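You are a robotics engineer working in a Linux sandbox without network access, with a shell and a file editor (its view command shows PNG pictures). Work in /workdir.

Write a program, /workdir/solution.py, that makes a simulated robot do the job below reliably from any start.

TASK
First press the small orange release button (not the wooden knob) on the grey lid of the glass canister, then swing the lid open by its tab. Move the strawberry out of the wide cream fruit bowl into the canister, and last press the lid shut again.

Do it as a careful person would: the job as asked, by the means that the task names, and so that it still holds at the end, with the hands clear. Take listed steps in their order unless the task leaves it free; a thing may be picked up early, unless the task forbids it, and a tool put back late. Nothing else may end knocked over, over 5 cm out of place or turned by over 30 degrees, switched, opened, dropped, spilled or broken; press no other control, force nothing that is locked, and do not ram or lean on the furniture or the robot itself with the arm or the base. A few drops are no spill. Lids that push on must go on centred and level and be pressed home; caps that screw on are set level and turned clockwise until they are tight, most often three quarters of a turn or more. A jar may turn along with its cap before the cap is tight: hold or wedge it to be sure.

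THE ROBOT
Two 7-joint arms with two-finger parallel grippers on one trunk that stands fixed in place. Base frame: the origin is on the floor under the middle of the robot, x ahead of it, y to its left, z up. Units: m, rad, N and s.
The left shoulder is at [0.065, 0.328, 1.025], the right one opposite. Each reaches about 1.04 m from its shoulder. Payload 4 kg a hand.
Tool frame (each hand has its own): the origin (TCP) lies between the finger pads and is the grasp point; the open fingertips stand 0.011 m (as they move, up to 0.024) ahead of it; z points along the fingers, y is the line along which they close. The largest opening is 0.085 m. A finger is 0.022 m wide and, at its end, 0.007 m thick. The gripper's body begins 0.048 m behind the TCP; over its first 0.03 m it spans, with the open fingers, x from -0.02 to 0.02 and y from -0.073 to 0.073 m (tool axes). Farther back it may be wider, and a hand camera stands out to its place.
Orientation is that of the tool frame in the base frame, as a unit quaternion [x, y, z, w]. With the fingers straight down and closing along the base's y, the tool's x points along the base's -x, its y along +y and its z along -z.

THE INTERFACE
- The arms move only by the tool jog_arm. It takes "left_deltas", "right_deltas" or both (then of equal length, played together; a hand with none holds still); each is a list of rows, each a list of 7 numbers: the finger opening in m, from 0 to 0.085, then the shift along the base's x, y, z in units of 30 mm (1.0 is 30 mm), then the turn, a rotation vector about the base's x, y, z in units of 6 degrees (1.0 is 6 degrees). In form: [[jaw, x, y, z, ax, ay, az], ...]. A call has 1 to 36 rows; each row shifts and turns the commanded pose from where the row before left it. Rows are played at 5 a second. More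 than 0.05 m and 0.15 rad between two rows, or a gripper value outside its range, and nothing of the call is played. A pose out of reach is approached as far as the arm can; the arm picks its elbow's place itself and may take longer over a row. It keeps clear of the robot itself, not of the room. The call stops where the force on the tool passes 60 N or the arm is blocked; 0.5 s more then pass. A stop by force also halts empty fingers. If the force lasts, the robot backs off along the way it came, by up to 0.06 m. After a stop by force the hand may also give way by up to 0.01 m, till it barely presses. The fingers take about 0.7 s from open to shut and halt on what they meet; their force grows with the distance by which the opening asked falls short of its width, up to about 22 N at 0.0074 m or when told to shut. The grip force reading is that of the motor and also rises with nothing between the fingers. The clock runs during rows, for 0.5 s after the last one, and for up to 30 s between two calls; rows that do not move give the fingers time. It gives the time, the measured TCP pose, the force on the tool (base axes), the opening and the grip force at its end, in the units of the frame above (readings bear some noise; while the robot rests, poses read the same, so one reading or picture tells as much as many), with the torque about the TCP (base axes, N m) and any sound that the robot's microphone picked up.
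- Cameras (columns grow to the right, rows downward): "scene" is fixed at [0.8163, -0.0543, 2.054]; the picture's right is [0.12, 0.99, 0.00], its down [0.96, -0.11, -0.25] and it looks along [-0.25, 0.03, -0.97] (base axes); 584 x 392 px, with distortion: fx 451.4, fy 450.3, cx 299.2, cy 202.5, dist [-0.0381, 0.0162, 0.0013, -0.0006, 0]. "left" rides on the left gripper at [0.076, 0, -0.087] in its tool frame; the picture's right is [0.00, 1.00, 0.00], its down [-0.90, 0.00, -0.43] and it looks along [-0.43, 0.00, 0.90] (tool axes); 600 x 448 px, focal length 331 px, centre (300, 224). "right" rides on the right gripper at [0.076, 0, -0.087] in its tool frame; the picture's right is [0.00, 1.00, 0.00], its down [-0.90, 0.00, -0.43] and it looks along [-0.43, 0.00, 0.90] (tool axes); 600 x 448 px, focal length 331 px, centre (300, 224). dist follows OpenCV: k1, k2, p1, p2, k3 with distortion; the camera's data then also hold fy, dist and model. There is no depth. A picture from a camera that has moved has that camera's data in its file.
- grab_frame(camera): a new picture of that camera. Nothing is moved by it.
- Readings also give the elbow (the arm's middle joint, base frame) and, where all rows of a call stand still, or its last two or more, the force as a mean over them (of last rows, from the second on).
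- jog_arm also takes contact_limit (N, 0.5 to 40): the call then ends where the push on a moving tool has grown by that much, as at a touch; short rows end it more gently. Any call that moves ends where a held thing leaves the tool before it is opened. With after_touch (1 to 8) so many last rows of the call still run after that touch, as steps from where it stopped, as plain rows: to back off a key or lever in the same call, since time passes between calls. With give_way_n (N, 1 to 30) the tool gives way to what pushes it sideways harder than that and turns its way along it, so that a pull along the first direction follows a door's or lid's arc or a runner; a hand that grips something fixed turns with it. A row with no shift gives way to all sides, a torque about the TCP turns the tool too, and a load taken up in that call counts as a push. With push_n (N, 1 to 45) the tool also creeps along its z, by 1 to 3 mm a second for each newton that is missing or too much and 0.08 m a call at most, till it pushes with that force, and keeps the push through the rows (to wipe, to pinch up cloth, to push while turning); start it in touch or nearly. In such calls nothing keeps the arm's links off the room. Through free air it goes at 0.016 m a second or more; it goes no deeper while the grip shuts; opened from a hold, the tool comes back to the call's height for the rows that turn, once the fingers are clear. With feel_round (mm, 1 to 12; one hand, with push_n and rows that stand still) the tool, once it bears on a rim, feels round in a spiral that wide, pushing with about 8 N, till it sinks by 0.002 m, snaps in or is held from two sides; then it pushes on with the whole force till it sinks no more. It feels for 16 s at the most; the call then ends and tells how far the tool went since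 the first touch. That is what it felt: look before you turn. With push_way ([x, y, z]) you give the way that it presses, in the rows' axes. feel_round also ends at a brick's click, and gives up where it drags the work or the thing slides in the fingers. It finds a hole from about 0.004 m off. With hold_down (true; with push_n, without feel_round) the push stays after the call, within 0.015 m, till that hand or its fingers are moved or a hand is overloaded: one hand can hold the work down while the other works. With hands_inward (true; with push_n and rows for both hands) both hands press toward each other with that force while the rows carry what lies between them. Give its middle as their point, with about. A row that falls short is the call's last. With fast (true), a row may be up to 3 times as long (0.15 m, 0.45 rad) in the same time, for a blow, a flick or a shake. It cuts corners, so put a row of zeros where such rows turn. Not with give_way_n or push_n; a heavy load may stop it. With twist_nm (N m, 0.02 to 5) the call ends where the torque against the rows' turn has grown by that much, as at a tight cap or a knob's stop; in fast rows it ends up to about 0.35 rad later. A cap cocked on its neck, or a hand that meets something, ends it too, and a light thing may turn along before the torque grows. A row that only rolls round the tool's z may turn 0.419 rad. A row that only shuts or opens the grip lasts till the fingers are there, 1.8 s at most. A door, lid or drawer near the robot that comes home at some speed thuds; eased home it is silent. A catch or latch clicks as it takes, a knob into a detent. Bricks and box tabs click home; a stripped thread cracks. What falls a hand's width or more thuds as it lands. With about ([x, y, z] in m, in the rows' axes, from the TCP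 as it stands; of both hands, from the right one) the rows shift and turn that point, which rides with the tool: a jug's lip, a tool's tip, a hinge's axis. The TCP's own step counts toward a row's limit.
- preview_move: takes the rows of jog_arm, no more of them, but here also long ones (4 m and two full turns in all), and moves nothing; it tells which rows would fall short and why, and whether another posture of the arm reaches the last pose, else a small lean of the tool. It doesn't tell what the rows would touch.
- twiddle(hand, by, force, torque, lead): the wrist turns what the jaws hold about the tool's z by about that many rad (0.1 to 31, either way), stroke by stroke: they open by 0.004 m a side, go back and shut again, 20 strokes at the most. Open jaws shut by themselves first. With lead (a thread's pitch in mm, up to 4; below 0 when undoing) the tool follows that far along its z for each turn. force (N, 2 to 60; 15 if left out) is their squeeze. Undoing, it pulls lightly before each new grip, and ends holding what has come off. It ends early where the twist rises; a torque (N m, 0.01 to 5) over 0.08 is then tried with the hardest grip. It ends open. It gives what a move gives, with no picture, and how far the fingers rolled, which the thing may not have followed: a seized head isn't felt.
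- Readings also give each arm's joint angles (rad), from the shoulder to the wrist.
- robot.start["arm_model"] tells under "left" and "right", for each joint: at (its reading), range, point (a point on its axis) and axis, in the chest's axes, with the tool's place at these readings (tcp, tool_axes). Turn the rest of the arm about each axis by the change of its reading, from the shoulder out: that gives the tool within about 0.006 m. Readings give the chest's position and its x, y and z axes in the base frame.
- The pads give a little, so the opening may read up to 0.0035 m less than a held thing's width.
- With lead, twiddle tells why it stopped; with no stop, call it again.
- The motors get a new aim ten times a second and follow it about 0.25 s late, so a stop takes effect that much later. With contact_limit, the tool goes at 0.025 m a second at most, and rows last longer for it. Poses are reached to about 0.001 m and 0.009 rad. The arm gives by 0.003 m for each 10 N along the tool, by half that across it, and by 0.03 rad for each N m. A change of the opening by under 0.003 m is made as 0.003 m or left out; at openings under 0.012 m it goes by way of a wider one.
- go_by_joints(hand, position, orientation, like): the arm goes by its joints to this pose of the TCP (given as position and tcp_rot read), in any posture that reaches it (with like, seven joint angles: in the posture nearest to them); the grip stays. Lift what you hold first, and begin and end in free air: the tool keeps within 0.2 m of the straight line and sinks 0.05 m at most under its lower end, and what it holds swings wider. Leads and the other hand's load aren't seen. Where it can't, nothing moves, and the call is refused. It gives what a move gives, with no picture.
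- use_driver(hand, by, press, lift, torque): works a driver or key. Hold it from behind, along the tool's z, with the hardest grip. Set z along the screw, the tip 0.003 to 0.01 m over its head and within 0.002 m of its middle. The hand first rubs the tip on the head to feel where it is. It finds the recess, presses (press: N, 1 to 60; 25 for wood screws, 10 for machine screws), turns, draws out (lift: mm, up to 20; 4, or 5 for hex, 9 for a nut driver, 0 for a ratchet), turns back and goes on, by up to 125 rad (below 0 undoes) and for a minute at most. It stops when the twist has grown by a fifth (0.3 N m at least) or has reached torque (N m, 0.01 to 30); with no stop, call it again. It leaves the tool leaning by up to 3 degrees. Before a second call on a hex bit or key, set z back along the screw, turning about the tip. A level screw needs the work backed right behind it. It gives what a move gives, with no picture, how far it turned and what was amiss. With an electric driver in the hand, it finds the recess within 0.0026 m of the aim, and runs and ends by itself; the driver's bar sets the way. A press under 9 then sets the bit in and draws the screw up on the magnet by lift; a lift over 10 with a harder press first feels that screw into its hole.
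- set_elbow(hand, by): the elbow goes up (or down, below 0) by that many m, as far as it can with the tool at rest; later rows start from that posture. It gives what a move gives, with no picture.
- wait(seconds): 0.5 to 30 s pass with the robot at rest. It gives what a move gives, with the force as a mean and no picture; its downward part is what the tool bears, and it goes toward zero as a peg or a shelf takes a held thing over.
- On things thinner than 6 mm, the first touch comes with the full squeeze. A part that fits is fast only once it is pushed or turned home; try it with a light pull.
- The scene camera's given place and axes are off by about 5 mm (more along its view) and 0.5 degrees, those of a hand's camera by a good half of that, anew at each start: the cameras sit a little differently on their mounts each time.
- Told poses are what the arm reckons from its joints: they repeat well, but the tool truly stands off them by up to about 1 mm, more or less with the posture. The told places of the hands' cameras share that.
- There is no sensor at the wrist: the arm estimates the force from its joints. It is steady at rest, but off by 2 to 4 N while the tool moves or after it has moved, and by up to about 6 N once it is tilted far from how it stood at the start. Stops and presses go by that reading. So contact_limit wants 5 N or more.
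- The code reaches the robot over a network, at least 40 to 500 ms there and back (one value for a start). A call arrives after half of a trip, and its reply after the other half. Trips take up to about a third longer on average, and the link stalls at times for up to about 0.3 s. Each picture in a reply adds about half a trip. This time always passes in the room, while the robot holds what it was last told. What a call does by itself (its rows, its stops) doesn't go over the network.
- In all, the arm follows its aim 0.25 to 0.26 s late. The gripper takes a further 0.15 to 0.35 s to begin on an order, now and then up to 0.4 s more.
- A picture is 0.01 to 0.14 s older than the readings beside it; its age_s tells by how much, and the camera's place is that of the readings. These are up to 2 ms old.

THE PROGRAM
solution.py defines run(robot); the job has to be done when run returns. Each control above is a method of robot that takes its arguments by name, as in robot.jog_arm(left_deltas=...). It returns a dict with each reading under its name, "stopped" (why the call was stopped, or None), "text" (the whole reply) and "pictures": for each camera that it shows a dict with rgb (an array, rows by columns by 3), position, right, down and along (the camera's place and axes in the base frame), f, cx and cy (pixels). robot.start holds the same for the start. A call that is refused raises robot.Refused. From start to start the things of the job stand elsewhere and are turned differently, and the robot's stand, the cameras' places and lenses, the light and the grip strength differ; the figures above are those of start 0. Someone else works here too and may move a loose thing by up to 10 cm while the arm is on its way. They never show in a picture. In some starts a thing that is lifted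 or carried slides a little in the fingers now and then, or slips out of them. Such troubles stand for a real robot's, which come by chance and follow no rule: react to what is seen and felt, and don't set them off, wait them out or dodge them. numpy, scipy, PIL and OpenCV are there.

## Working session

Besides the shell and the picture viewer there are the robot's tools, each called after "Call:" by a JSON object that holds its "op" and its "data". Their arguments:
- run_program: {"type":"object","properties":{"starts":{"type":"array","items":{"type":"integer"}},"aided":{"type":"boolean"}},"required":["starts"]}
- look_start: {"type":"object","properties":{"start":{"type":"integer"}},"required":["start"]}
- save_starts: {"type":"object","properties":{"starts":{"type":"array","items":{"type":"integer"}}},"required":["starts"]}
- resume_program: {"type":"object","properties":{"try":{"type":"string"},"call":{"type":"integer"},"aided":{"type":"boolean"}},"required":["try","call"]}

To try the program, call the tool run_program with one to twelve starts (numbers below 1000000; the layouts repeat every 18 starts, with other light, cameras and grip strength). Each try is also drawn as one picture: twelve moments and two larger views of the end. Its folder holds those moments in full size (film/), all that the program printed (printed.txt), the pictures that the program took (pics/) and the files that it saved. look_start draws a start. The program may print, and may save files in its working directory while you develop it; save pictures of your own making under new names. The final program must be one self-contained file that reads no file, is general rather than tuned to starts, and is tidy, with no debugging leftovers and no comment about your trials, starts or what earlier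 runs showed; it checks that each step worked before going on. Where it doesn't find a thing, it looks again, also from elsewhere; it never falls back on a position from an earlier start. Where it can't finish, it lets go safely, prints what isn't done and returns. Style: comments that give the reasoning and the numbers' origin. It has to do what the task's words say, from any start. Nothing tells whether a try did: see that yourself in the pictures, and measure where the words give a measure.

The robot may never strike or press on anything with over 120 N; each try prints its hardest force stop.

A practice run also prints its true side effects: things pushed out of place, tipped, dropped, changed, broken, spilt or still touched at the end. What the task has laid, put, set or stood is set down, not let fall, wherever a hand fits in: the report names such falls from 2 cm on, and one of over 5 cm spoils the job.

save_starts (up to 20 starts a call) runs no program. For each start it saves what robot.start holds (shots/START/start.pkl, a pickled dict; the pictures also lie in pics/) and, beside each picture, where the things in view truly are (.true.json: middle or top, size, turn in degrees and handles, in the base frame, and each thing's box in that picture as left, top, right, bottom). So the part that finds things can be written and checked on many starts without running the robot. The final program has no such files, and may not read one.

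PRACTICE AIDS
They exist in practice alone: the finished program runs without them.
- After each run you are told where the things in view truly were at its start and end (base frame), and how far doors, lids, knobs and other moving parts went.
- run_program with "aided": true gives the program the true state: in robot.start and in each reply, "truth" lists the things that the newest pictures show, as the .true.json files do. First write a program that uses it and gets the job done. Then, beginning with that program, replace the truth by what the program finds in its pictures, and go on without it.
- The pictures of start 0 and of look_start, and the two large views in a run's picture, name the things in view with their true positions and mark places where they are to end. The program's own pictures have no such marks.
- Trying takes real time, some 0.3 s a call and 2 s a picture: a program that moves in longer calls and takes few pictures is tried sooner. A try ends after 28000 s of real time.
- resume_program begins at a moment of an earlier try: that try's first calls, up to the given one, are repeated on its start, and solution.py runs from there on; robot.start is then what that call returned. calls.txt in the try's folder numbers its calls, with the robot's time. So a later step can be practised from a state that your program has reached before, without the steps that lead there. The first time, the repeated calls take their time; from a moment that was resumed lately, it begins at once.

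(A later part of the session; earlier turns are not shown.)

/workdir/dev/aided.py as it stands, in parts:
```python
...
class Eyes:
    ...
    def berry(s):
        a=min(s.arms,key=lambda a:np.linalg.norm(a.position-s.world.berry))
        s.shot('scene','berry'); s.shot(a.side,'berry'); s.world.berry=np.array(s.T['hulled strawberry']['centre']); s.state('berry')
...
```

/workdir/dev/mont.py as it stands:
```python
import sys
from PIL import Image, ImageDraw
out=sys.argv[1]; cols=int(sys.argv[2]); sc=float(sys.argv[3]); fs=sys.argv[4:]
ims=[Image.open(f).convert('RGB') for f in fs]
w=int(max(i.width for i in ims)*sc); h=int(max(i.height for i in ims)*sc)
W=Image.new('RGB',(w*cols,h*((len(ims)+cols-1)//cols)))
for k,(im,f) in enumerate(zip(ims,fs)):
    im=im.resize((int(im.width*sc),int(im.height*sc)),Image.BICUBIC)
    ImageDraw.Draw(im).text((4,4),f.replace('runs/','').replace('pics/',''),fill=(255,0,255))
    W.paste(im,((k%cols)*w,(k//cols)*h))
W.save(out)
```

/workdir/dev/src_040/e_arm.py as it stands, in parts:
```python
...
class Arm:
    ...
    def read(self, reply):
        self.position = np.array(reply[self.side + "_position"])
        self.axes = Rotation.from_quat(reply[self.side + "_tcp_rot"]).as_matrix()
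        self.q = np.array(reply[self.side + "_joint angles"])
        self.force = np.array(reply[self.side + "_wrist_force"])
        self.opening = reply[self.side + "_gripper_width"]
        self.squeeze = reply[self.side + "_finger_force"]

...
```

```bash
cd /workdir && cat > solution.py <<'EOF'
def run(robot):
    print([l for l in robot.start["text"].splitlines() if "heard" in l])
EOF
awk 'NR>1{d=$2-p; if(d>7.5 && d<8.8 && $4=="jog_arm") print $0} {p=$2}' runs/042_start720008/calls.txt
python3 - <<'EOF'
import glob,subprocess
files=[]
for r in ['041_start450004','041_start450012','042_start720008','042_start720003','042_start720006','042_start720011','042_start720017']:
    fs=sorted(glob.glob(f'/workdir/runs/{r}/pics/*.png'))
    sc=[i for i,f in enumerate(fs) if 'scene' in f]
    i=sc[-6]; files+=fs[i+1:i+3]
    print(r,open(f'/workdir/runs/{r}/printed.txt').read().strip(),[f.split('/')[-1] for f in fs[i+1:i+3]])
subprocess.run(['python3','dev/mont.py','/tmp/berry.png','4','0.7']+files)
EOF
```

```text
40 83.1 s jog_arm
219 363.9 s jog_arm
041_start450004 Done. ['226_left.png', '227_right.png']
041_start450012 Done. ['228_left.png', '229_right.png']
042_start720008 Done. ['214_left.png', '215_right.png']
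042_start720003 Done. ['208_left.png', '209_right.png']
042_start720006 Done. ['257_left.png', '258_right.png']
042_start720011 Done. ['215_left.png', '216_right.png']
042_start720017 Done. ['235_left.png', '236_right.png']
```

View /tmp/berry.png

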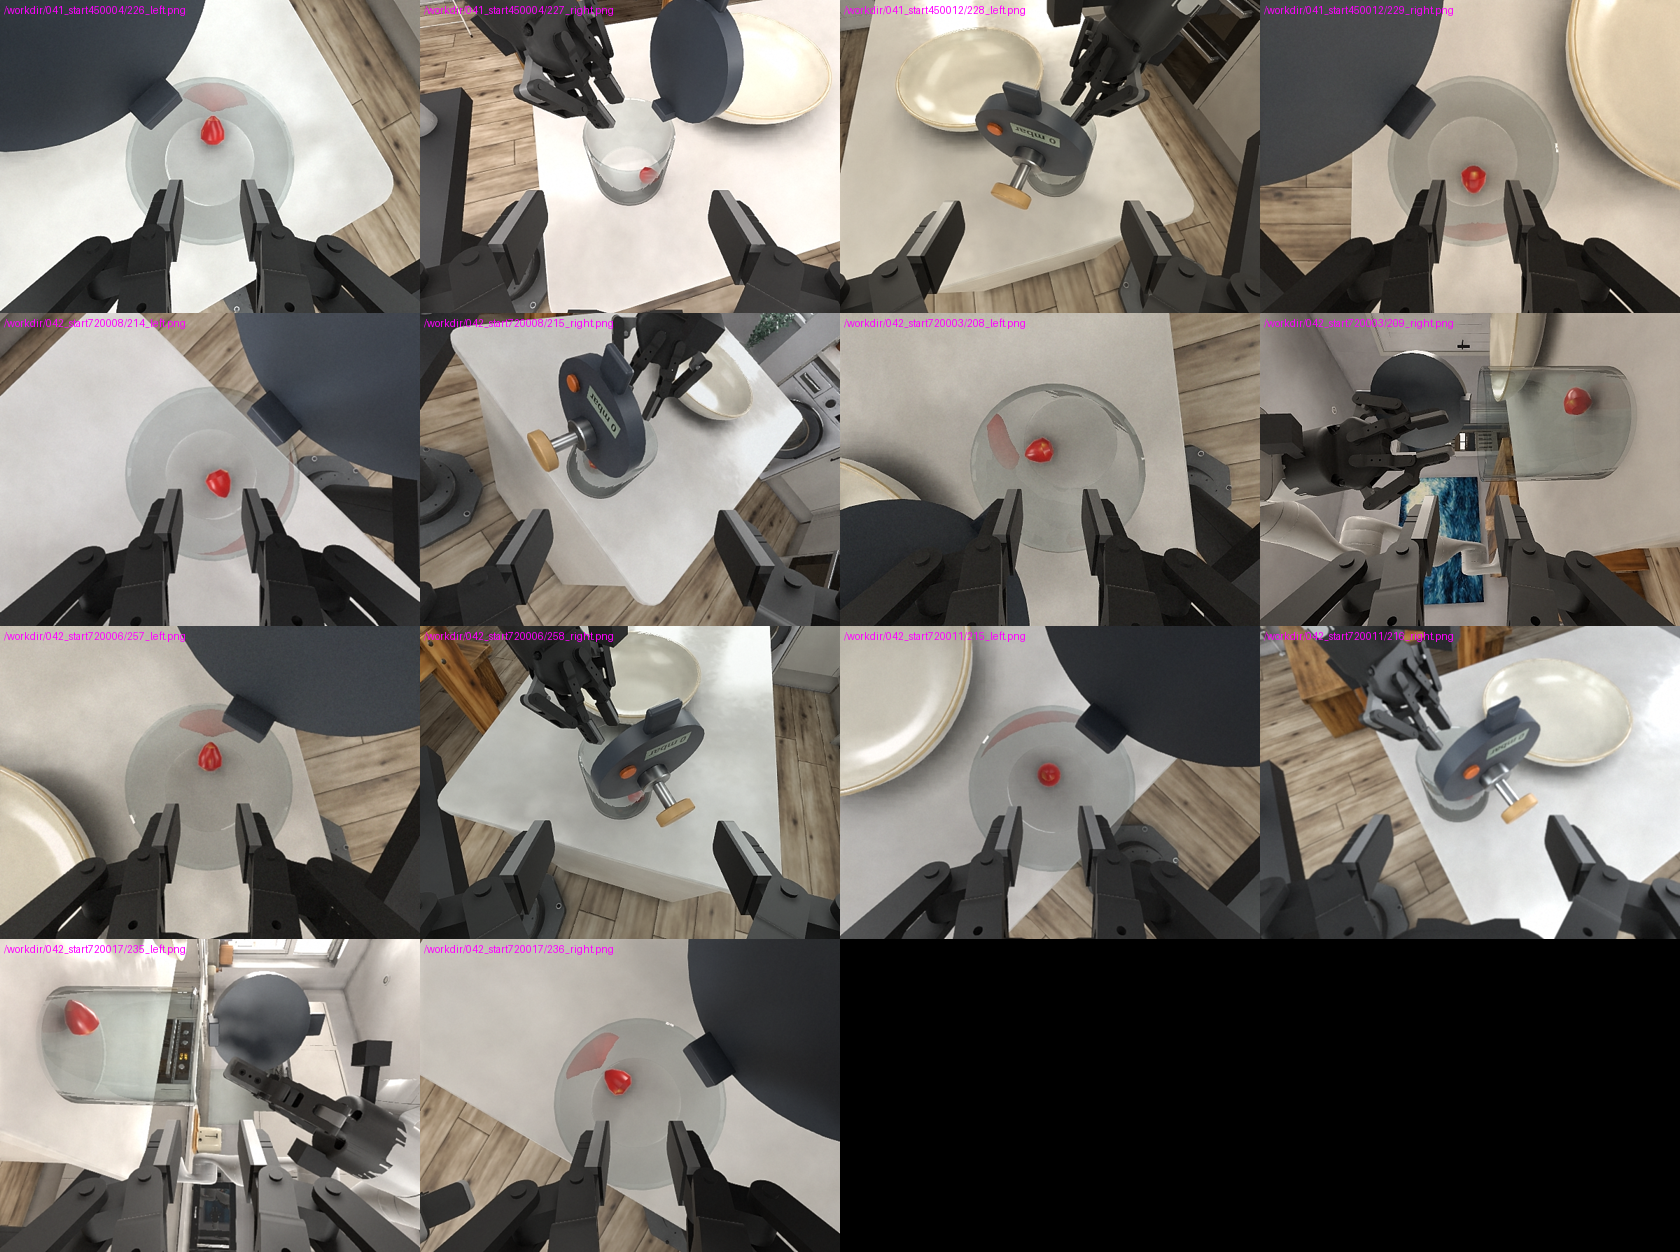

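Call:
{"op": "resume_program", "data": {"try": "042_start720008", "call": 40}}

```text
start 720008: the program ran to its end; ended at 83 s after 0 calls; force stops 0; side effects: canister vent is still touched; picture: runs/094_start720008/film.png
truly, at the start (base frame, m): canister vent button middle [0.571, -0.087, 1.067], slid to -0.0 (shut 0.0, open 0.003); canister lid middle [0.576, -0.127, 1.055], turned to -0.0 degrees (shut 0.0, open 100.0); hulled strawberry middle [0.801, 0.189, 0.936], turned -45.0 degrees; vacuum canister middle [0.575, -0.128, 0.979], turned 132.0 degrees; canister pump middle [0.564, -0.138, 1.115], slid to -0.0 (shut 0.0, open 0.028)
truly, at the end (base frame, m): canister lid middle [0.576, -0.127, 1.055], turned to -0.0 degrees (shut 0.0, open 100.0); hulled strawberry middle [0.801, 0.189, 0.936], turned -45.0 degrees; vacuum canister middle [0.575, -0.128, 0.979], turned 132.0 degrees; canister pump middle [0.564, -0.138, 1.115], slid to -0.0 (shut 0.0, open 0.028); stoneware fruit bowl middle [0.844, 0.231, 0.948], turned -45.0 degrees
truly, parts that move: canister vent button slides from 0 (shut) to 3 (open) mm: -0 at the start, -0 to 3 on the way, 3 at the end; canister lid turns from 0 (shut) to 100 (open) degrees: -0 at the start, -0 to -0 on the way, -0 at the end; canister pump slides from 0 (shut) to 28 (open) mm: -0 at the start, -0 to -0 on the way, -0 at the end
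['heard: click']
```

```bash
cd /workdir && cp dev/solution_040.py solution.py && md5sum solution.py runs/042_start720017/solution.py
```

```text
cc5689b576b923d05c2709ecd6bf79e8  solution.py
cc5689b576b923d05c2709ecd6bf79e8  runs/042_start720017/solution.py
```

Call:
{"op": "run_program", "data": {"starts": [810000,810001,810003,810004,810006,810007,810009,810010,810012,810013,810015,810016]}}

```text
start 810000: the program ran to its end; ended at 411 s after 253 calls; force stops 0; side effects: none; picture: runs/095_start810000/film.png
truly, at the start (base frame, m): canister vent button middle [0.712, 0.076, 1.067], slid to -0.0 (shut 0.0, open 0.003); canister lid middle [0.675, 0.092, 1.055], turned to -0.0 degrees (shut 0.0, open 100.0); hulled strawberry middle [0.893, -0.045, 0.936], turned -135.0 degrees; vacuum canister middle [0.675, 0.093, 0.979], turned 12.0 degrees; canister pump middle [0.671, 0.108, 1.115], slid to -0.0 (shut 0.0, open 0.028)
truly, at the end (base frame, m): canister vent button middle [0.714, 0.074, 1.067], slid to -0.0 (shut 0.0, open 0.003); canister lid middle [0.676, 0.09, 1.055], turned to -0.0 degrees (shut 0.0, open 100.0); hulled strawberry middle [0.683, 0.102, 0.934], turned -111.0 degrees; vacuum canister middle [0.676, 0.091, 0.979], turned 13.0 degrees; canister pump middle [0.673, 0.106, 1.115], slid to -0.0 (shut 0.0, open 0.028); stoneware fruit bowl middle [0.936, -0.087, 0.948], turned -135.0 degrees
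truly, parts that move: canister vent button slides from 0 (shut) to 3 (open) mm: -0 at the start, -0 to 3 on the way, -0 at the end; canister lid turns from 0 (shut) to 100 (open) degrees: -0 at the start, -0 to 97.3 on the way, -0 at the end; canister pump slides from 0 (shut) to 28 (open) mm: -0 at the start, -0 to -0 on the way, -0 at the end
Done.

start 810001: the program ran to its end; ended at 414 s after 255 calls; force stops 0; side effects: none; picture: runs/095_start810001/film.png
truly, at the start (base frame, m): canister vent button middle [0.562, -0.011, 1.067], slid to -0.0 (shut 0.0, open 0.003); canister lid middle [0.522, -0.015, 1.055], turned to -0.0 degrees (shut 0.0, open 100.0); hulled strawberry middle [0.834, 0.15, 0.936], turned -90.0 degrees; vacuum canister middle [0.521, -0.014, 0.979], turned 41.0 degrees; canister pump middle [0.511, -0.003, 1.115], slid to -0.0 (shut 0.0, open 0.028)
truly, at the end (base frame, m): canister vent button middle [0.562, -0.011, 1.067], slid to -0.0 (shut 0.0, open 0.003); canister lid middle [0.522, -0.015, 1.055], turned to -0.0 degrees (shut 0.0, open 100.0); hulled strawberry middle [0.501, -0.001, 0.936], turned -113.0 degrees; vacuum canister middle [0.521, -0.014, 0.979], turned 41.0 degrees; canister pump middle [0.511, -0.003, 1.115], slid to -0.0 (shut 0.0, open 0.028); stoneware fruit bowl middle [0.894, 0.15, 0.948], turned -90.0 degrees
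truly, parts that move: canister vent button slides from 0 (shut) to 3 (open) mm: -0 at the start, -0 to 3 on the way, -0 at the end; canister lid turns from 0 (shut) to 100 (open) degrees: -0 at the start, -0 to 96.6 on the way, -0 at the end; canister pump slides from 0 (shut) to 28 (open) mm: -0 at the start, -0 to -0 on the way, -0 at the end; island top drawer slides from 0 (shut) to 440 (open) mm: 0 at the start, 0 to 0 on the way, 0 at the end
Done.

start 810003: the program ran to its end; ended at 335 s after 223 calls; force stops 0; side effects: none; picture: runs/095_start810003/film.png
truly, at the start (base frame, m): canister vent button middle [0.627, -0.124, 1.067], slid to -0.0 (shut 0.0, open 0.003); canister lid middle [0.601, -0.092, 1.055], turned to -0.0 degrees (shut 0.0, open 100.0); hulled strawberry middle [0.728, 0.163, 0.936], turned -45.0 degrees; vacuum canister middle [0.602, -0.091, 0.979], turned -16.0 degrees; canister pump middle [0.606, -0.077, 1.115], slid to -0.0 (shut 0.0, open 0.028)
truly, at the end (base frame, m): canister vent button middle [0.628, -0.126, 1.067], slid to -0.0 (shut 0.0, open 0.003); canister lid middle [0.602, -0.095, 1.055], turned to -0.0 degrees (shut 0.0, open 100.0); vacuum canister middle [0.602, -0.094, 0.979], turned -15.0 degrees; canister pump middle [0.606, -0.079, 1.115], slid to -0.0 (shut 0.0, open 0.028); stoneware fruit bowl middle [0.771, 0.205, 0.948], turned -45.0 degrees
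truly, parts that move: canister vent button slides from 0 (shut) to 3 (open) mm: -0 at the start, -0 to 3 on the way, -0 at the end; canister lid turns from 0 (shut) to 100 (open) degrees: -0 at the start, -0 to 96.5 on the way, -0 at the end; canister pump slides from 0 (shut) to 28 (open) mm: -0 at the start, -0 to -0 on the way, -0 at the end
Done.

start 810004: the program ran to its end; ended at 356 s after 234 calls; force stops 0; side effects: none; picture: runs/095_start810004/film.png
truly, at the start (base frame, m): canister vent button middle [0.577, -0.098, 1.067], slid to -0.0 (shut 0.0, open 0.003); canister lid middle [0.593, -0.06, 1.055], turned to -0.0 degrees (shut 0.0, open 100.0); hulled strawberry middle [0.821, 0.1, 0.936], turned -90.0 degrees; vacuum canister middle [0.594, -0.06, 0.979], turned -77.0 degrees; canister pump middle [0.609, -0.057, 1.115], slid to -0.0 (shut 0.0, open 0.028)
truly, at the end (base frame, m): canister vent button middle [0.576, -0.1, 1.067], slid to -0.0 (shut 0.0, open 0.003); canister lid middle [0.591, -0.062, 1.055], turned to -0.0 degrees (shut 0.0, open 100.0); vacuum canister middle [0.592, -0.062, 0.979], turned -76.0 degrees; canister pump middle [0.607, -0.058, 1.115], slid to -0.0 (shut 0.0, open 0.028); stoneware fruit bowl middle [0.881, 0.1, 0.948], turned -90.0 degrees
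truly, parts that move: canister vent button slides from 0 (shut) to 3 (open) mm: -0 at the start, -0 to 3 on the way, -0 at the end; canister lid turns from 0 (shut) to 100 (open) degrees: -0 at the start, -0 to 97.5 on the way, -0 at the end; canister pump slides from 0 (shut) to 28 (open) mm: -0 at the start, -0 to -0 on the way, -0 at the end
Done.

start 810006: the program ran to its end; ended at 404 s after 259 calls; force stops 0; side effects: none; picture: runs/095_start810006/film.png
truly, at the start (base frame, m): canister vent button middle [0.542, -0.039, 1.067], slid to -0.0 (shut 0.0, open 0.003); canister lid middle [0.575, -0.063, 1.055], turned to -0.0 degrees (shut 0.0, open 100.0); hulled strawberry middle [0.701, 0.135, 0.936], turned -45.0 degrees; vacuum canister middle [0.575, -0.064, 0.979], turned 179.0 degrees; canister pump middle [0.575, -0.079, 1.115], slid to -0.0 (shut 0.0, open 0.028); stoneware fruit bowl middle [0.743, 0.177, 0.948], turned -45.0 degrees
truly, at the end (base frame, m): canister vent button middle [0.543, -0.039, 1.067], slid to -0.0 (shut 0.0, open 0.003); canister lid middle [0.576, -0.063, 1.055], turned to -0.0 degrees (shut 0.0, open 100.0); vacuum canister middle [0.576, -0.064, 0.979], turned 179.0 degrees; canister pump middle [0.575, -0.079, 1.115], slid to -0.0 (shut 0.0, open 0.028); stoneware fruit bowl middle [0.743, 0.177, 0.948], turned -45.0 degrees
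truly, parts that move: canister vent button slides from 0 (shut) to 3 (open) mm: -0 at the start, -0 to 3 on the way, -0 at the end; canister lid turns from 0 (shut) to 100 (open) degrees: -0 at the start, -0 to 96.3 on the way, -0 at the end; canister pump slides from 0 (shut) to 28 (open) mm: -0 at the start, -0 to -0 on the way, -0 at the end
Done.

start 810007: the program ran to its end; ended at 410 s after 248 calls; force stops 0; side effects: none; picture: runs/095_start810007/film.png
truly, at the start (base frame, m): canister vent button middle [0.651, -0.152, 1.067], slid to -0.0 (shut 0.0, open 0.003); canister lid middle [0.69, -0.161, 1.055], turned to -0.0 degrees (shut 0.0, open 100.0); hulled strawberry middle [0.885, 0.175, 0.936], turned -45.0 degrees; vacuum canister middle [0.691, -0.162, 0.979], turned -156.0 degrees; canister pump middle [0.697, -0.176, 1.115], slid to -0.0 (shut 0.0, open 0.028)
truly, at the end (base frame, m): canister vent button middle [0.651, -0.152, 1.067], slid to -0.0 (shut 0.0, open 0.003); canister lid middle [0.691, -0.16, 1.055], turned to -0.0 degrees (shut 0.0, open 100.0); hulled strawberry middle [0.671, -0.159, 0.93], turned -127.0 degrees; vacuum canister middle [0.691, -0.161, 0.979], turned -156.0 degrees; canister pump middle [0.697, -0.175, 1.115], slid to -0.0 (shut 0.0, open 0.028); stoneware fruit bowl middle [0.928, 0.218, 0.948], turned -45.0 degrees
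truly, parts that move: canister vent button slides from 0 (shut) to 3 (open) mm: -0 at the start, -0 to 3 on the way, -0 at the end; canister lid turns from 0 (shut) to 100 (open) degrees: -0 at the start, -0 to 97 on the way, -0 at the end; canister pump slides from 0 (shut) to 28 (open) mm: -0 at the start, -0 to -0 on the way, -0 at the end
Done.

start 810009: the program ran to its end; ended at 395 s after 250 calls; force stops 0; side effects: none; picture: runs/095_start810009/film.png
truly, at the start (base frame, m): canister vent button middle [0.532, 0.078, 1.067], slid to -0.0 (shut 0.0, open 0.003); canister lid middle [0.493, 0.087, 1.055], turned to -0.0 degrees (shut 0.0, open 100.0); hulled strawberry middle [0.913, -0.135, 0.936], turned -135.0 degrees; vacuum canister middle [0.492, 0.088, 0.979], turned 24.0 degrees; canister pump middle [0.486, 0.101, 1.115], slid to -0.0 (shut 0.0, open 0.028)
truly, at the end (base frame, m): canister vent button middle [0.533, 0.078, 1.067], slid to -0.0 (shut 0.0, open 0.003); canister lid middle [0.493, 0.087, 1.055], turned to -0.0 degrees (shut 0.0, open 100.0); vacuum canister middle [0.492, 0.087, 0.979], turned 24.0 degrees; canister pump middle [0.486, 0.101, 1.115], slid to -0.0 (shut 0.0, open 0.028)
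truly, parts that move: canister vent button slides from 0 (shut) to 3 (open) mm: -0 at the start, -0 to 3 on the way, -0 at the end; canister lid turns from 0 (shut) to 100 (open) degrees: -0 at the start, -0 to 96.6 on the way, -0 at the end; canister pump slides from 0 (shut) to 28 (open) mm: -0 at the start, -0 to -0 on the way, -0 at the end
Done.

start 810010: the program ran to its end; ended at 377 s after 254 calls; force stops 0; side effects: none; picture: runs/095_start810010/film.png
truly, at the start (base frame, m): canister vent button middle [0.618, -0.152, 1.067], slid to -0.0 (shut 0.0, open 0.003); canister lid middle [0.654, -0.133, 1.055], turned to -0.0 degrees (shut 0.0, open 100.0); hulled strawberry middle [0.737, 0.171, 0.936], turned -45.0 degrees; vacuum canister middle [0.655, -0.133, 0.979], turned -116.0 degrees; canister pump middle [0.668, -0.139, 1.115], slid to -0.0 (shut 0.0, open 0.028)
truly, at the end (base frame, m): canister vent button middle [0.618, -0.152, 1.067], slid to -0.0 (shut 0.0, open 0.003); canister lid middle [0.654, -0.132, 1.055], turned to -0.0 degrees (shut 0.0, open 100.0); hulled strawberry middle [0.665, -0.169, 0.935], turned -143.0 degrees; vacuum canister middle [0.655, -0.133, 0.979], turned -115.0 degrees; canister pump middle [0.668, -0.139, 1.115], slid to -0.0 (shut 0.0, open 0.028); stoneware fruit bowl middle [0.779, 0.214, 0.948], turned -45.0 degrees
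truly, parts that move: canister vent button slides from 0 (shut) to 3 (open) mm: -0 at the start, -0 to 3 on the way, -0 at the end; canister lid turns from 0 (shut) to 100 (open) degrees: -0 at the start, -0 to 96.5 on the way, -0 at the end; canister pump slides from 0 (shut) to 28 (open) mm: -0 at the start, -0 to -0 on the way, -0 at the end
Done.

start 810012: the program ran to its end; ended at 407 s after 264 calls; force stops 0; side effects: none; picture: runs/095_start810012/film.png
truly, at the start (base frame, m): canister vent button middle [0.648, 0.044, 1.067], slid to -0.0 (shut 0.0, open 0.003); canister lid middle [0.612, 0.063, 1.055], turned to -0.0 degrees (shut 0.0, open 100.0); hulled strawberry middle [0.835, 0.013, 0.936], turned -135.0 degrees; vacuum canister middle [0.612, 0.064, 0.979], turned 8.0 degrees; canister pump middle [0.61, 0.079, 1.115], slid to -0.0 (shut 0.0, open 0.028)
truly, at the end (base frame, m): canister vent button middle [0.648, 0.044, 1.067], slid to -0.0 (shut 0.0, open 0.003); canister lid middle [0.612, 0.063, 1.055], turned to -0.0 degrees (shut 0.0, open 100.0); vacuum canister middle [0.612, 0.064, 0.979], turned 8.0 degrees; canister pump middle [0.61, 0.079, 1.115], slid to -0.0 (shut 0.0, open 0.028); stoneware fruit bowl middle [0.878, -0.029, 0.948], turned -135.0 degrees
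truly, parts that move: canister vent button slides from 0 (shut) to 3 (open) mm: -0 at the start, -0 to 3 on the way, -0 at the end; canister lid turns from 0 (shut) to 100 (open) degrees: -0 at the start, -0 to 96.3 on the way, -0 at the end; canister pump slides from 0 (shut) to 28 (open) mm: -0 at the start, -0 to -0 on the way, -0 at the end; island top drawer slides from 0 (shut) to 440 (open) mm: 0 at the start, 0 to 0 on the way, 0 at the end
Done.

start 810013: the program ran to its end; ended at 410 s after 217 calls; force stops 0; side effects: none; picture: runs/095_start810013/film.png
truly, at the start (base frame, m): canister vent button middle [0.659, -0.056, 1.067], slid to -0.0 (shut 0.0, open 0.003); canister lid middle [0.679, -0.091, 1.055], turned to -0.0 degrees (shut 0.0, open 100.0); hulled strawberry middle [0.739, 0.251, 0.936], turned -45.0 degrees; vacuum canister middle [0.679, -0.092, 0.979], turned 156.0 degrees; canister pump middle [0.673, -0.106, 1.115], slid to -0.0 (shut 0.0, open 0.028)
truly, at the end (base frame, m): canister vent button middle [0.659, -0.055, 1.067], slid to -0.0 (shut 0.0, open 0.003); canister lid middle [0.68, -0.091, 1.055], turned to -0.0 degrees (shut 0.0, open 100.0); hulled strawberry middle [0.689, -0.106, 0.934], turned -110.0 degrees; vacuum canister middle [0.68, -0.092, 0.979], turned 156.0 degrees; canister pump middle [0.674, -0.105, 1.115], slid to -0.0 (shut 0.0, open 0.028); stoneware fruit bowl middle [0.781, 0.293, 0.948], turned -45.0 degrees
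truly, parts that move: canister vent button slides from 0 (shut) to 3 (open) mm: -0 at the start, -0 to 3 on the way, -0 at the end; canister lid turns from 0 (shut) to 100 (open) degrees: -0 at the start, -0 to 95.7 on the way, -0 at the end; canister pump slides from 0 (shut) to 28 (open) mm: -0 at the start, -0 to -0 on the way, -0 at the end
Done.

start 810015: the program ran to its end; ended at 423 s after 247 calls; force stops 0; side effects: none; picture: runs/095_start810015/film.png
truly, at the start (base frame, m): canister vent button middle [0.605, -0.113, 1.067], slid to -0.0 (shut 0.0, open 0.003); canister lid middle [0.639, -0.092, 1.055], turned to -0.0 degrees (shut 0.0, open 100.0); hulled strawberry middle [0.934, 0.1, 0.936], turned -90.0 degrees; vacuum canister middle [0.64, -0.092, 0.979], turned -112.0 degrees; canister pump middle [0.654, -0.098, 1.115], slid to -0.0 (shut 0.0, open 0.028)
truly, at the end (base frame, m): canister vent button middle [0.603, -0.114, 1.067], slid to -0.0 (shut 0.0, open 0.003); canister lid middle [0.638, -0.092, 1.055], turned to -0.0 degrees (shut 0.0, open 100.0); vacuum canister middle [0.639, -0.092, 0.979], turned -112.0 degrees; canister pump middle [0.653, -0.098, 1.115], slid to -0.0 (shut 0.0, open 0.028)
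truly, parts that move: canister vent button slides from 0 (shut) to 3 (open) mm: -0 at the start, -0 to 3 on the way, -0 at the end; canister lid turns from 0 (shut) to 100 (open) degrees: -0 at the start, -0 to 96.9 on the way, -0 at the end; canister pump slides from 0 (shut) to 28 (open) mm: -0 at the start, -0 to -0 on the way, -0 at the end; island top drawer slides from 0 (shut) to 440 (open) mm: 0 at the start, 0 to 0 on the way, 0 at the end
Done.

start 810016: the program ran to its end; ended at 458 s after 330 calls; force stops 0; side effects: berry broken; picture: runs/095_start810016/film.png
truly, at the start (base frame, m): canister vent button middle [0.594, -0.054, 1.067], slid to -0.0 (shut 0.0, open 0.003); canister lid middle [0.554, -0.062, 1.055], turned to -0.0 degrees (shut 0.0, open 100.0); hulled strawberry middle [0.8, -0.014, 0.936], turned -90.0 degrees; vacuum canister middle [0.553, -0.061, 0.979], turned 47.0 degrees; canister pump middle [0.542, -0.051, 1.115], slid to -0.0 (shut 0.0, open 0.028)
truly, at the end (base frame, m): canister vent button middle [0.595, -0.056, 1.067], slid to -0.0 (shut 0.0, open 0.003); canister lid middle [0.554, -0.063, 1.055], turned to -0.0 degrees (shut 0.0, open 100.0); hulled strawberry middle [0.545, -0.046, 0.935], turned -145.0 degrees; vacuum canister middle [0.554, -0.063, 0.979], turned 46.0 degrees; canister pump middle [0.543, -0.052, 1.115], slid to -0.0 (shut 0.0, open 0.028); stoneware fruit bowl middle [0.86, -0.014, 0.948], turned -90.0 degrees
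truly, parts that move: canister vent button slides from 0 (shut) to 3 (open) mm: -0 at the start, -0 to 3 on the way, -0 at the end; canister lid turns from 0 (shut) to 100 (open) degrees: -0 at the start, -0 to 96.3 on the way, -0 at the end; canister pump slides from 0 (shut) to 28 (open) mm: -0 at the start, -0 to -0 on the way, -0 at the end
Done.
```

```bash
cd /workdir && md5sum solution.py && cat runs/095_start810016/printed.txt && awk '{printf "%s:%s:%s ", $1,$2,substr($4,1,1)} END{print ""}' runs/095_start810016/calls.txt | cut -d' ' -f100-290 | fold -w 200
```

```text
cc5689b576b923d05c2709ecd6bf79e8  solution.py
Done.
100:176.0:g 101:177.5:j 102:177.6:g 103:177.7:g 104:177.9:g 105:180.4:j 106:180.5:g 107:180.8:g 108:180.9:g 109:183.4:j 110:184.8:j 111:186.3:j 112:187.3:w 113:188.4:w 114:189.4:j 115:190.9:j 116:192.
0:w 117:193.0:w 118:194.5:j 119:195.5:j 120:196.6:w 121:197.7:w 122:198.6:j 123:200.1:j 124:201.2:w 125:202.3:w 126:203.3:j 127:204.2:j 128:205.3:w 129:206.4:w 130:207.4:j 131:208.4:j 132:209.4:w 133:
210.5:w 134:212.0:j 135:213.0:j 136:214.0:w 137:215.1:w 138:216.1:j 139:217.2:j 140:218.3:w 141:219.4:w 142:220.4:j 143:221.4:j 144:222.4:w 145:223.5:w 146:224.5:j 147:225.5:j 148:226.6:w 149:227.7:w 
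150:229.1:j 151:230.6:j 152:231.7:w 153:232.8:w 154:234.3:j 155:235.7:j 156:236.8:w 157:237.9:w 158:238.9:j 159:240.3:j 160:241.4:w 161:242.5:w 162:243.5:j 163:244.9:j 164:246.0:w 165:247.1:w 166:248.
6:j 167:249.5:j 168:250.6:w 169:251.7:w 170:252.7:j 171:253.7:j 172:254.7:w 173:255.8:w 174:256.8:j 175:258.3:j 176:259.4:w 177:260.4:w 178:261.4:j 179:262.4:j 180:263.4:w 181:264.5:w 182:266.0:j 183:
267.5:j 184:268.5:w 185:269.6:w 186:270.6:j 187:272.1:j 188:273.1:w 189:274.2:w 190:275.2:j 191:276.7:j 192:277.8:w 193:278.9:w 194:280.4:j 195:281.3:j 196:282.4:w 197:283.5:w 198:284.5:j 199:285.4:j 
200:286.5:w 201:287.6:w 202:288.6:j 203:290.1:j 204:291.2:w 205:292.2:w 206:293.7:j 207:294.7:j 208:295.8:w 209:296.9:w 210:298.3:j 211:299.3:j 212:300.4:w 213:301.5:w 214:302.9:j 215:303.9:j 216:305.
1:w 217:306.1:w 218:307.6:j 219:308.6:j 220:309.9:w 221:310.9:w 222:311.9:j 223:312.9:j 224:314.0:w 225:315.0:w 226:316.0:j 227:317.5:j 228:318.6:w 229:319.6:w 230:321.1:j 231:322.3:j 232:323.4:w 233:
324.5:w 234:325.9:j 235:327.4:j 236:328.5:w 237:329.6:w 238:330.6:j 239:331.5:j 240:332.6:w 241:333.7:w 242:335.2:j 243:336.7:j 244:337.7:w 245:338.8:w 246:339.8:j 247:341.3:j 248:342.5:w 249:343.6:w 
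250:344.6:j 251:346.1:j 252:347.2:w 253:348.2:w 254:349.2:j 255:350.7:j 256:351.8:w 257:352.8:w 258:353.8:j 259:355.3:j 260:356.4:w 261:357.4:w 262:358.9:j 263:359.9:j 264:361.0:w 265:362.0:w 266:363.
0:j 267:364.0:j 268:365.1:w 269:366.2:w 270:368.3:j 271:368.4:g 272:368.6:g 273:368.7:g 274:368.9:g 275:374.8:g 276:376.6:g 277:376.6:g 278:376.8:g 279:376.9:g 280:380.8:j 281:380.9:g 282:381.0:g 283:
381.2:g 284:383.9:g 285:387.3:j 286:388.7:j 287:391.3:j 288:391.4:g 289:391.5:g 290:391.7:g
```

View /workdir/runs/095_start810016/film.png

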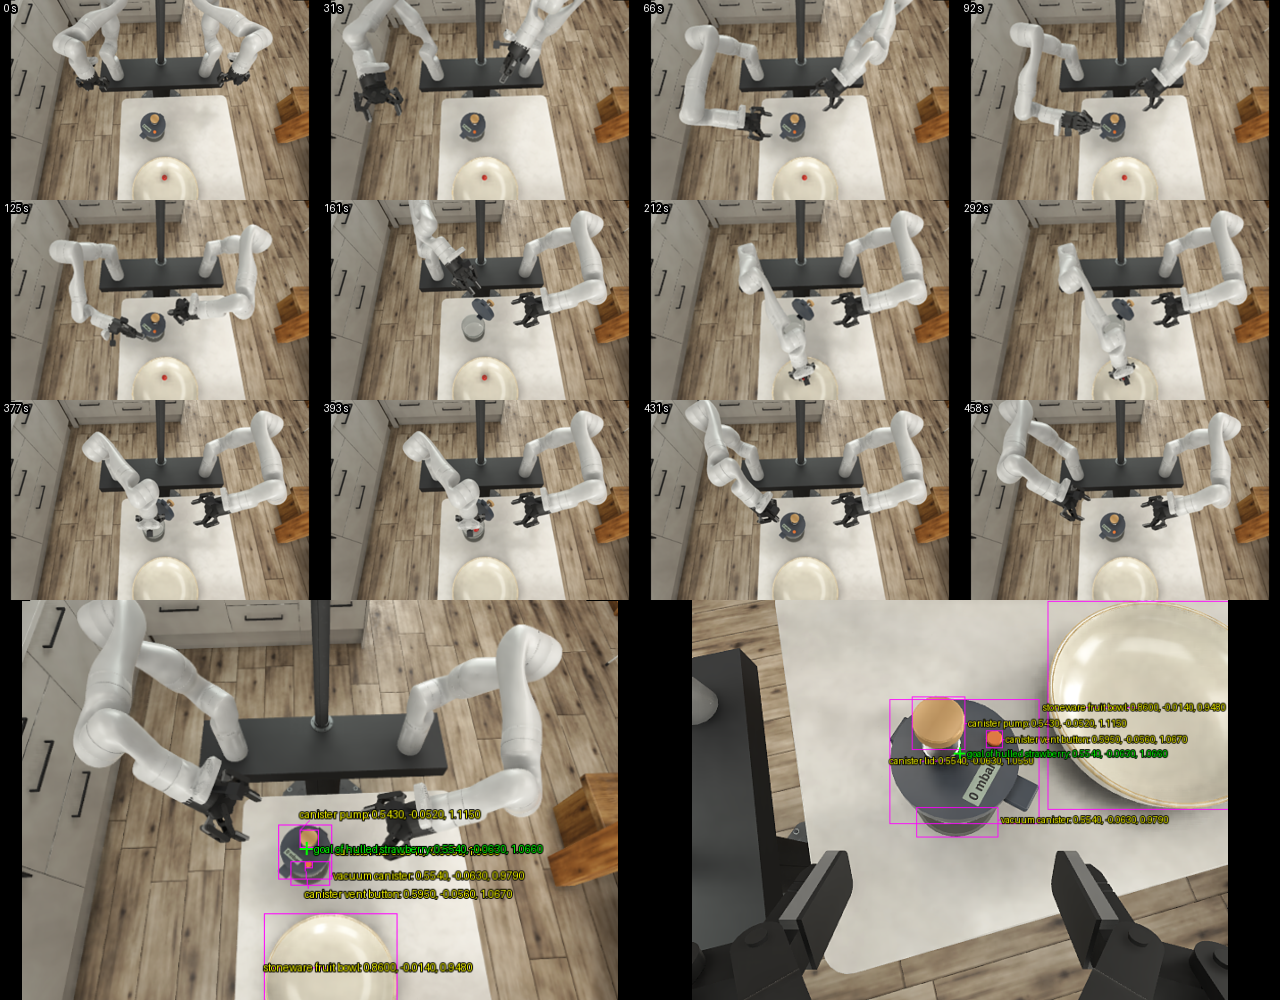

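```bash
cd /workdir && cat > solution.py <<'EOF'
def run(robot):
    s = robot.start
    print(s["clock"], s["right_position"], s["right_gripper_width"], s["right_finger_force"], s["right_wrist_force"])
    print([robot.wait(seconds=0.5)["right_finger_force"] for _ in range(8)])
EOF
```

```text
(no output)
```

Call:
{"op": "resume_program", "data": {"try": "095_start810016", "call": 269}}

```text
start 810016: the program ran to its end; ended at 375 s after 8 calls; force stops 0; side effects: berry broken; berry is still touched; picture: runs/096_start810016/film.png
truly, at the start (base frame, m): canister vent button middle [0.594, -0.054, 1.067], slid to -0.0 (shut 0.0, open 0.003); canister lid middle [0.554, -0.062, 1.055], turned to -0.0 degrees (shut 0.0, open 100.0); hulled strawberry middle [0.8, -0.014, 0.936], turned -90.0 degrees; vacuum canister middle [0.553, -0.061, 0.979], turned 47.0 degrees; canister pump middle [0.542, -0.051, 1.115], slid to -0.0 (shut 0.0, open 0.028)
truly, at the end (base frame, m): canister lid middle [0.499, -0.01, 1.12], turned to 96.1 degrees (shut 0.0, open 100.0); hulled strawberry middle [0.8, -0.015, 0.937], turned -90.0 degrees; vacuum canister middle [0.553, -0.061, 0.979], turned 47.0 degrees; stoneware fruit bowl middle [0.86, -0.014, 0.948], turned -90.0 degrees; canister pump middle [0.456, 0.03, 1.098], slid to -0.0 (shut 0.0, open 0.028)
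truly, parts that move: canister vent button slides from 0 (shut) to 3 (open) mm: -0 at the start, -0 to 3 on the way, -0 at the end; canister lid turns from 0 (shut) to 100 (open) degrees: -0 at the start, -0 to 96.1 on the way, 96.1 at the end; canister pump slides from 0 (shut) to 28 (open) mm: -0 at the start, -0 to -0 on the way, -0 at the end; island top drawer slides from 0 (shut) to 440 (open) mm: 0 at the start, 0 to 0 on the way, 0 at the end; island middle drawer slides from 0 (shut) to 440 (open) mm: 0 at the start, 0 to 0 on the way, 0 at the end
366.2 [0.7961, -0.016, 0.9505] 0.0255 1.0 [1.9, 0.0, -0.3]
[1.4, 1.0, 1.4, 1.0, 1.0, 1.2, 1.5, 1.1]
```

```bash
cd /workdir && cat > solution.py <<'EOF'
import numpy as np
def run(robot):
    s = robot.start
    print(s["clock"], s["right_position"], s["right_gripper_width"], s["right_finger_force"])
    opening = s["right_gripper_width"] - 0.0003
    step = 0.0003
    g = lambda o: robot.jog_arm(right_deltas=[[o, 0, 0, 0, 0, 0, 0]] * 2)
    while opening > 0.024:
        a = g(opening + 0.0035)
        b = g(opening)
        sq = [b["right_finger_force"]] + [robot.wait(seconds=0.5)["right_finger_force"] for _ in range(2)]
        print(round(1000 * opening, 1), round(1000 * b["right_gripper_width"], 1), sq, b["right_wrist_force"][2], end=" | ")
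        if np.mean(sq) >= 0.9:
            break
        if np.mean(sq) >= 0.2:
            step = 0.0001
        opening -= step
EOF
python3 - <<'EOF'
import glob,subprocess
fs=sorted(glob.glob('/workdir/runs/095_start810016/pics/*right.png'))
fs=[f for f in fs if 104<=int(f.split('/')[-1][:3])<=284]
print(fs)
subprocess.run(['python3','/workdir/dev/mont.py','/tmp/b.png','2','1.0']+fs[:4])
EOF
```

```text
['/workdir/runs/095_start810016/pics/111_right.png', '/workdir/runs/095_start810016/pics/114_right.png', '/workdir/runs/095_start810016/pics/123_right.png', '/workdir/runs/095_start810016/pics/127_right.png']
```

Call:
{"op": "resume_program", "data": {"try": "095_start810016", "call": 113}}

```text
start 810016: the program ran to its end; ended at 256 s after 60 calls; force stops 0; side effects: berry is still touched; picture: runs/097_start810016/film.png
truly, at the start (base frame, m): canister vent button middle [0.594, -0.054, 1.067], slid to -0.0 (shut 0.0, open 0.003); canister lid middle [0.554, -0.062, 1.055], turned to -0.0 degrees (shut 0.0, open 100.0); hulled strawberry middle [0.8, -0.014, 0.936], turned -90.0 degrees; vacuum canister middle [0.553, -0.061, 0.979], turned 47.0 degrees; canister pump middle [0.542, -0.051, 1.115], slid to -0.0 (shut 0.0, open 0.028)
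truly, at the end (base frame, m): canister lid middle [0.499, -0.01, 1.12], turned to 96.1 degrees (shut 0.0, open 100.0); hulled strawberry middle [0.8, -0.015, 0.937], turned -90.0 degrees; vacuum canister middle [0.553, -0.061, 0.979], turned 47.0 degrees; stoneware fruit bowl middle [0.86, -0.014, 0.948], turned -90.0 degrees; canister pump middle [0.456, 0.03, 1.098], slid to -0.0 (shut 0.0, open 0.028)
truly, parts that move: canister vent button slides from 0 (shut) to 3 (open) mm: -0 at the start, -0 to 3 on the way, -0 at the end; canister lid turns from 0 (shut) to 100 (open) degrees: -0 at the start, -0 to 96.1 on the way, 96.1 at the end; canister pump slides from 0 (shut) to 28 (open) mm: -0 at the start, -0 to -0 on the way, -0 at the end; island top drawer slides from 0 (shut) to 440 (open) mm: 0 at the start, 0 to 0 on the way, 0 at the end; island middle drawer slides from 0 (shut) to 440 (open) mm: 0 at the start, 0 to 0 on the way, 0 at the end
188.4 [0.7959, -0.016, 0.9502] 0.0319 0.1
31.6 31.9 [0.1, 0.1, 0.0] 0.3 | 31.3 30.8 [0.0, 0.1, 0.0] 0.3 | 31.0 30.8 [0.0, 0.0, 0.1] 0.5 | 30.7 30.8 [0.2, 0.1, 0.1] 0.5 | 30.4 30.8 [0.1, 0.0, 0.0] 0.5 | 30.1 30.0 [0.1, 0.1, 0.0] 0.5 | 29.8 30.0 [0.0, 0.2, 0.1] 0.6 | 29.5 30.0 [0.1, 0.2, 0.0] 0.4 | 29.2 28.8 [0.0, 0.1, 0.0] 0.6 | 28.9 28.8 [0.0, 0.1, 0.1] 0.8 | 28.6 28.8 [0.0, 0.0, 0.0] 0.6 | 28.3 28.3 [0.9, 0.0, 0.3] 0.6 | 28.2 28.8 [0.3, 0.7, 0.7] -0.4 | 28.1 28.8 [0.0, 0.2, 0.1] -0.7 | 28.0 28.0 [1.5, 0.6, 0.9] -0.5 |
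```

View /tmp/b.png

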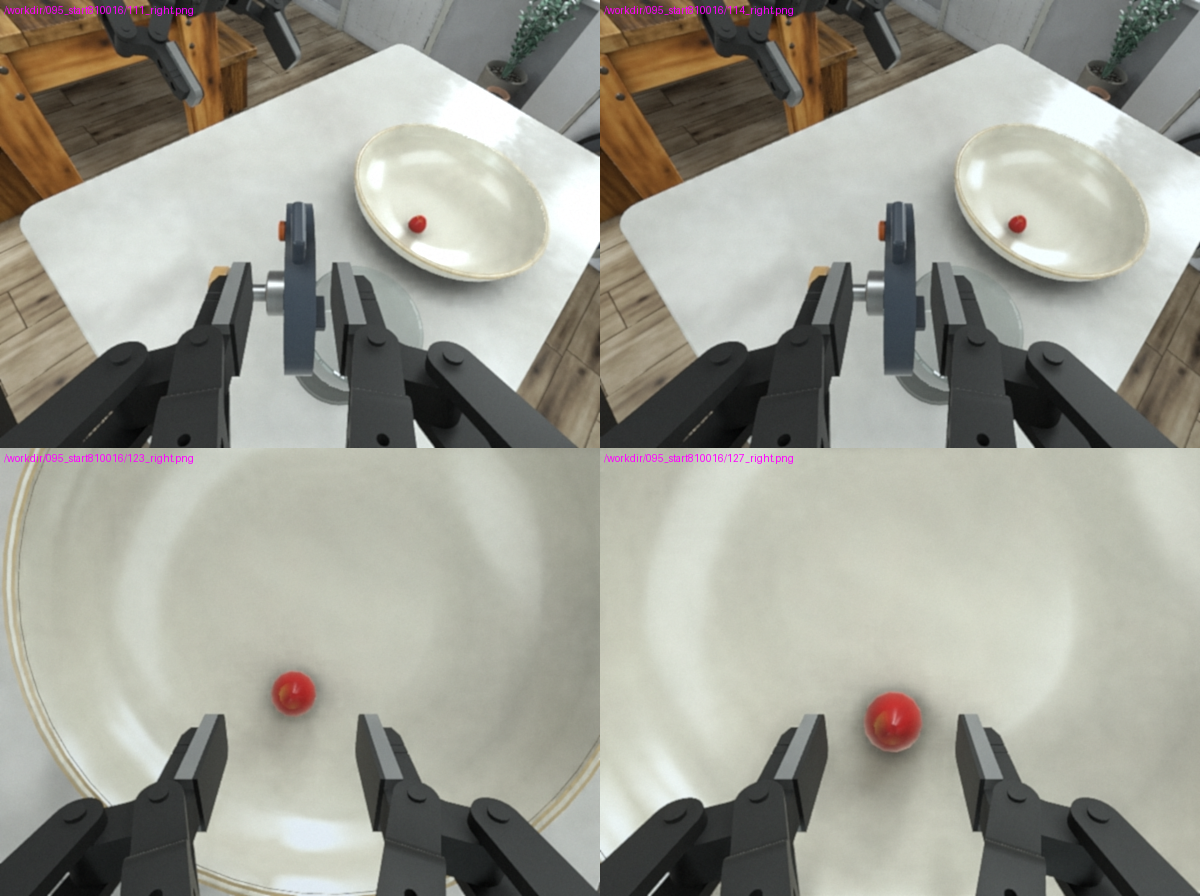

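```bash
cd /workdir && cat > solution.py <<'EOF'
def run(robot):
    s = robot.start
    print(s["clock"], s["right_position"], s["right_gripper_width"], s["right_finger_force"], s["right_wrist_force"])
    print([robot.wait(seconds=0.5)["right_finger_force"] for _ in range(6)])
EOF
grep -h "^grip" runs/036_start10{08,09,10,11}/log.txt | head -5; ls runs/03[78]*/log.txt; for f in runs/038*/log.txt; do echo $f; grep "^grip" $f | awk '{printf "%s/%s/%s ",$2,$3*1000,$4} END{print ""}'; done
```

```text
grip 31.5 0.0314 0.0 [-0.1 -1.4 -1.7]
grip 31.2 0.0314 0.2 [-0.2 -1.5 -1.6]
grip 30.9 0.0314 0.1 [-0.2 -1.5 -1.7]
grip 30.6 0.0304 0.0 [-0.2 -1.6 -1.7]
grip 30.3 0.0304 0.0 [-0.2 -1.6 -1.7]
runs/038_start11/log.txt
runs/038_start2/log.txt
runs/038_start3/log.txt
runs/038_start7/log.txt
runs/038_start11/log.txt
31.5/32.1/0.07 31.2/30.8/0.1 30.9/30.8/0.07 30.6/30.8/0.03 30.3/30/0.03 30.0/30/0.03 29.7/30/0.07 29.4/30/0.03 29.1/28.9/0.07 28.8/28.9/0.1 28.5/28.9/0.07 28.2/28.4/0.67 28.1/28.4/0.77 28.0/28.4/0.37 27.9/28.9/0.63 27.8/28.1/1.47 33.4/33.2/0.07 33.1/33.2/0.03 32.8/33.2/0.03 32.5/32.1/0.1 32.2/32.1/0.07 31.9/32.1/0.07 31.6/32.1/0.0 31.3/31.3/0.13 31.0/31.3/0.07 30.7/31.3/0.1 30.4/30.5/0.77 30.3/30.8/0.7 30.2/30.8/0.9 
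runs/038_start2/log.txt
31.5/32/0.03 31.2/30.8/0.03 30.9/30.8/0.07 30.6/30.8/0.1 30.3/30.1/0.07 30.0/30.1/0.1 29.7/30.1/0.0 29.4/30.1/0.03 29.1/28.8/0.07 28.8/28.8/0.07 28.5/28.8/0.07 28.2/28.4/0.77 28.1/28.4/0.9 34.8/35.3/0.03 34.5/34.4/0.03 34.2/34.4/0.07 33.9/34.4/0.0 33.6/33.1/0.03 33.3/33.1/0.03 33.0/33.1/0.0 32.7/32.4/0.03 32.4/32.4/0.03 32.1/32.4/0.07 31.8/32.4/0.07 31.5/31.1/0.07 31.2/31.1/0.07 30.9/31.1/0.07 30.6/30.8/0.67 30.5/30.8/0.57 30.4/30.8/0.13 30.3/31.1/0.33 30.2/30.4/0.97 
runs/038_start3/log.txt
31.6/31.9/0.1 31.3/31.9/0.1 31.0/30.9/0.1 30.7/30.9/0.07 30.4/30.9/0.13 30.1/30/0.03 29.8/30/0.07 29.5/30/0.03 29.2/28.8/0.1 28.9/28.8/0.03 28.6/28.8/0.07 28.3/28.3/0.77 28.2/28.3/0.3 28.1/28.3/0.8 28.0/28.3/0.47 27.9/28.3/0.4 27.8/27.9/1.37 31.5/31.3/0.03 31.2/31.3/0.1 30.9/31.3/0.13 30.6/30/0.1 30.3/30/0.03 30.0/30/0.07 29.7/30/0.07 29.4/29.2/0.33 29.3/29.6/0.33 29.2/29.6/0.33 29.1/29.6/0.27 29.0/29.6/0.23 28.9/28.8/1.07 
runs/038_start7/log.txt
31.9/32/0.1 31.6/31.2/0.03 31.3/31.2/0.0 31.0/31.2/0.13 30.7/31.2/0.1 30.4/30/0.07 30.1/30/0.03 29.8/30/0.1 29.5/29.1/0.03 29.2/29.1/0.1 28.9/29.1/0.0 28.6/28.4/0.77 28.5/28.8/0.53 28.4/28.8/0.33 28.3/28.8/0.03 28.2/28.1/0.97 35.5/35.2/0.07 35.2/35.2/0.1 34.9/35.2/0.0 34.6/34.4/0.07 34.3/34.4/0.07 34.0/34.4/0.07 33.7/33.2/0.0 33.4/33.2/0.03 33.1/33.2/0.1 32.8/33.2/0.03 32.5/32.4/0.7 32.4/32.8/0.33 32.3/32.8/0.03 32.2/32.8/0.03 32.1/32.8/0.07 32.0/32/0.83 31.9/32.4/0.53 31.8/32.4/0.43 31.7/32/0.8 31.6/32/0.57 31.5/32/0.57 31.4/31.6/1.17 
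```

Call:
{"op": "resume_program", "data": {"try": "095_start810016", "call": 181}}

```text
start 810016: the program ran to its end; ended at 271 s after 6 calls; force stops 0; side effects: berry is still touched; picture: runs/098_start810016/film.png
truly, at the start (base frame, m): canister vent button middle [0.594, -0.054, 1.067], slid to -0.0 (shut 0.0, open 0.003); canister lid middle [0.554, -0.062, 1.055], turned to -0.0 degrees (shut 0.0, open 100.0); hulled strawberry middle [0.8, -0.014, 0.936], turned -90.0 degrees; vacuum canister middle [0.553, -0.061, 0.979], turned 47.0 degrees; canister pump middle [0.542, -0.051, 1.115], slid to -0.0 (shut 0.0, open 0.028)
truly, at the end (base frame, m): canister vent button middle [0.511, 0.024, 1.142], slid to -0.0 (shut 0.0, open 0.003); canister lid middle [0.499, -0.01, 1.12], turned to 96.1 degrees (shut 0.0, open 100.0); hulled strawberry middle [0.8, -0.015, 0.937], turned -90.0 degrees; vacuum canister middle [0.553, -0.061, 0.979], turned 47.0 degrees; stoneware fruit bowl middle [0.86, -0.014, 0.948], turned -90.0 degrees; canister pump middle [0.456, 0.03, 1.098], slid to -0.0 (shut 0.0, open 0.028)
truly, parts that move: canister vent button slides from 0 (shut) to 3 (open) mm: -0 at the start, -0 to -0 on the way, -0 at the end; canister lid turns from 0 (shut) to 100 (open) degrees: -0 at the start, -0 to 96.1 on the way, 96.1 at the end; canister pump slides from 0 (shut) to 28 (open) mm: -0 at the start, -0 to -0 on the way, -0 at the end
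264.5 [0.7958, -0.016, 0.9507] 0.0283 0.4 [1.5, 0.3, -0.8]
[0.8, 0.4, 0.8, 0.4, 0.4, 0.6]
```

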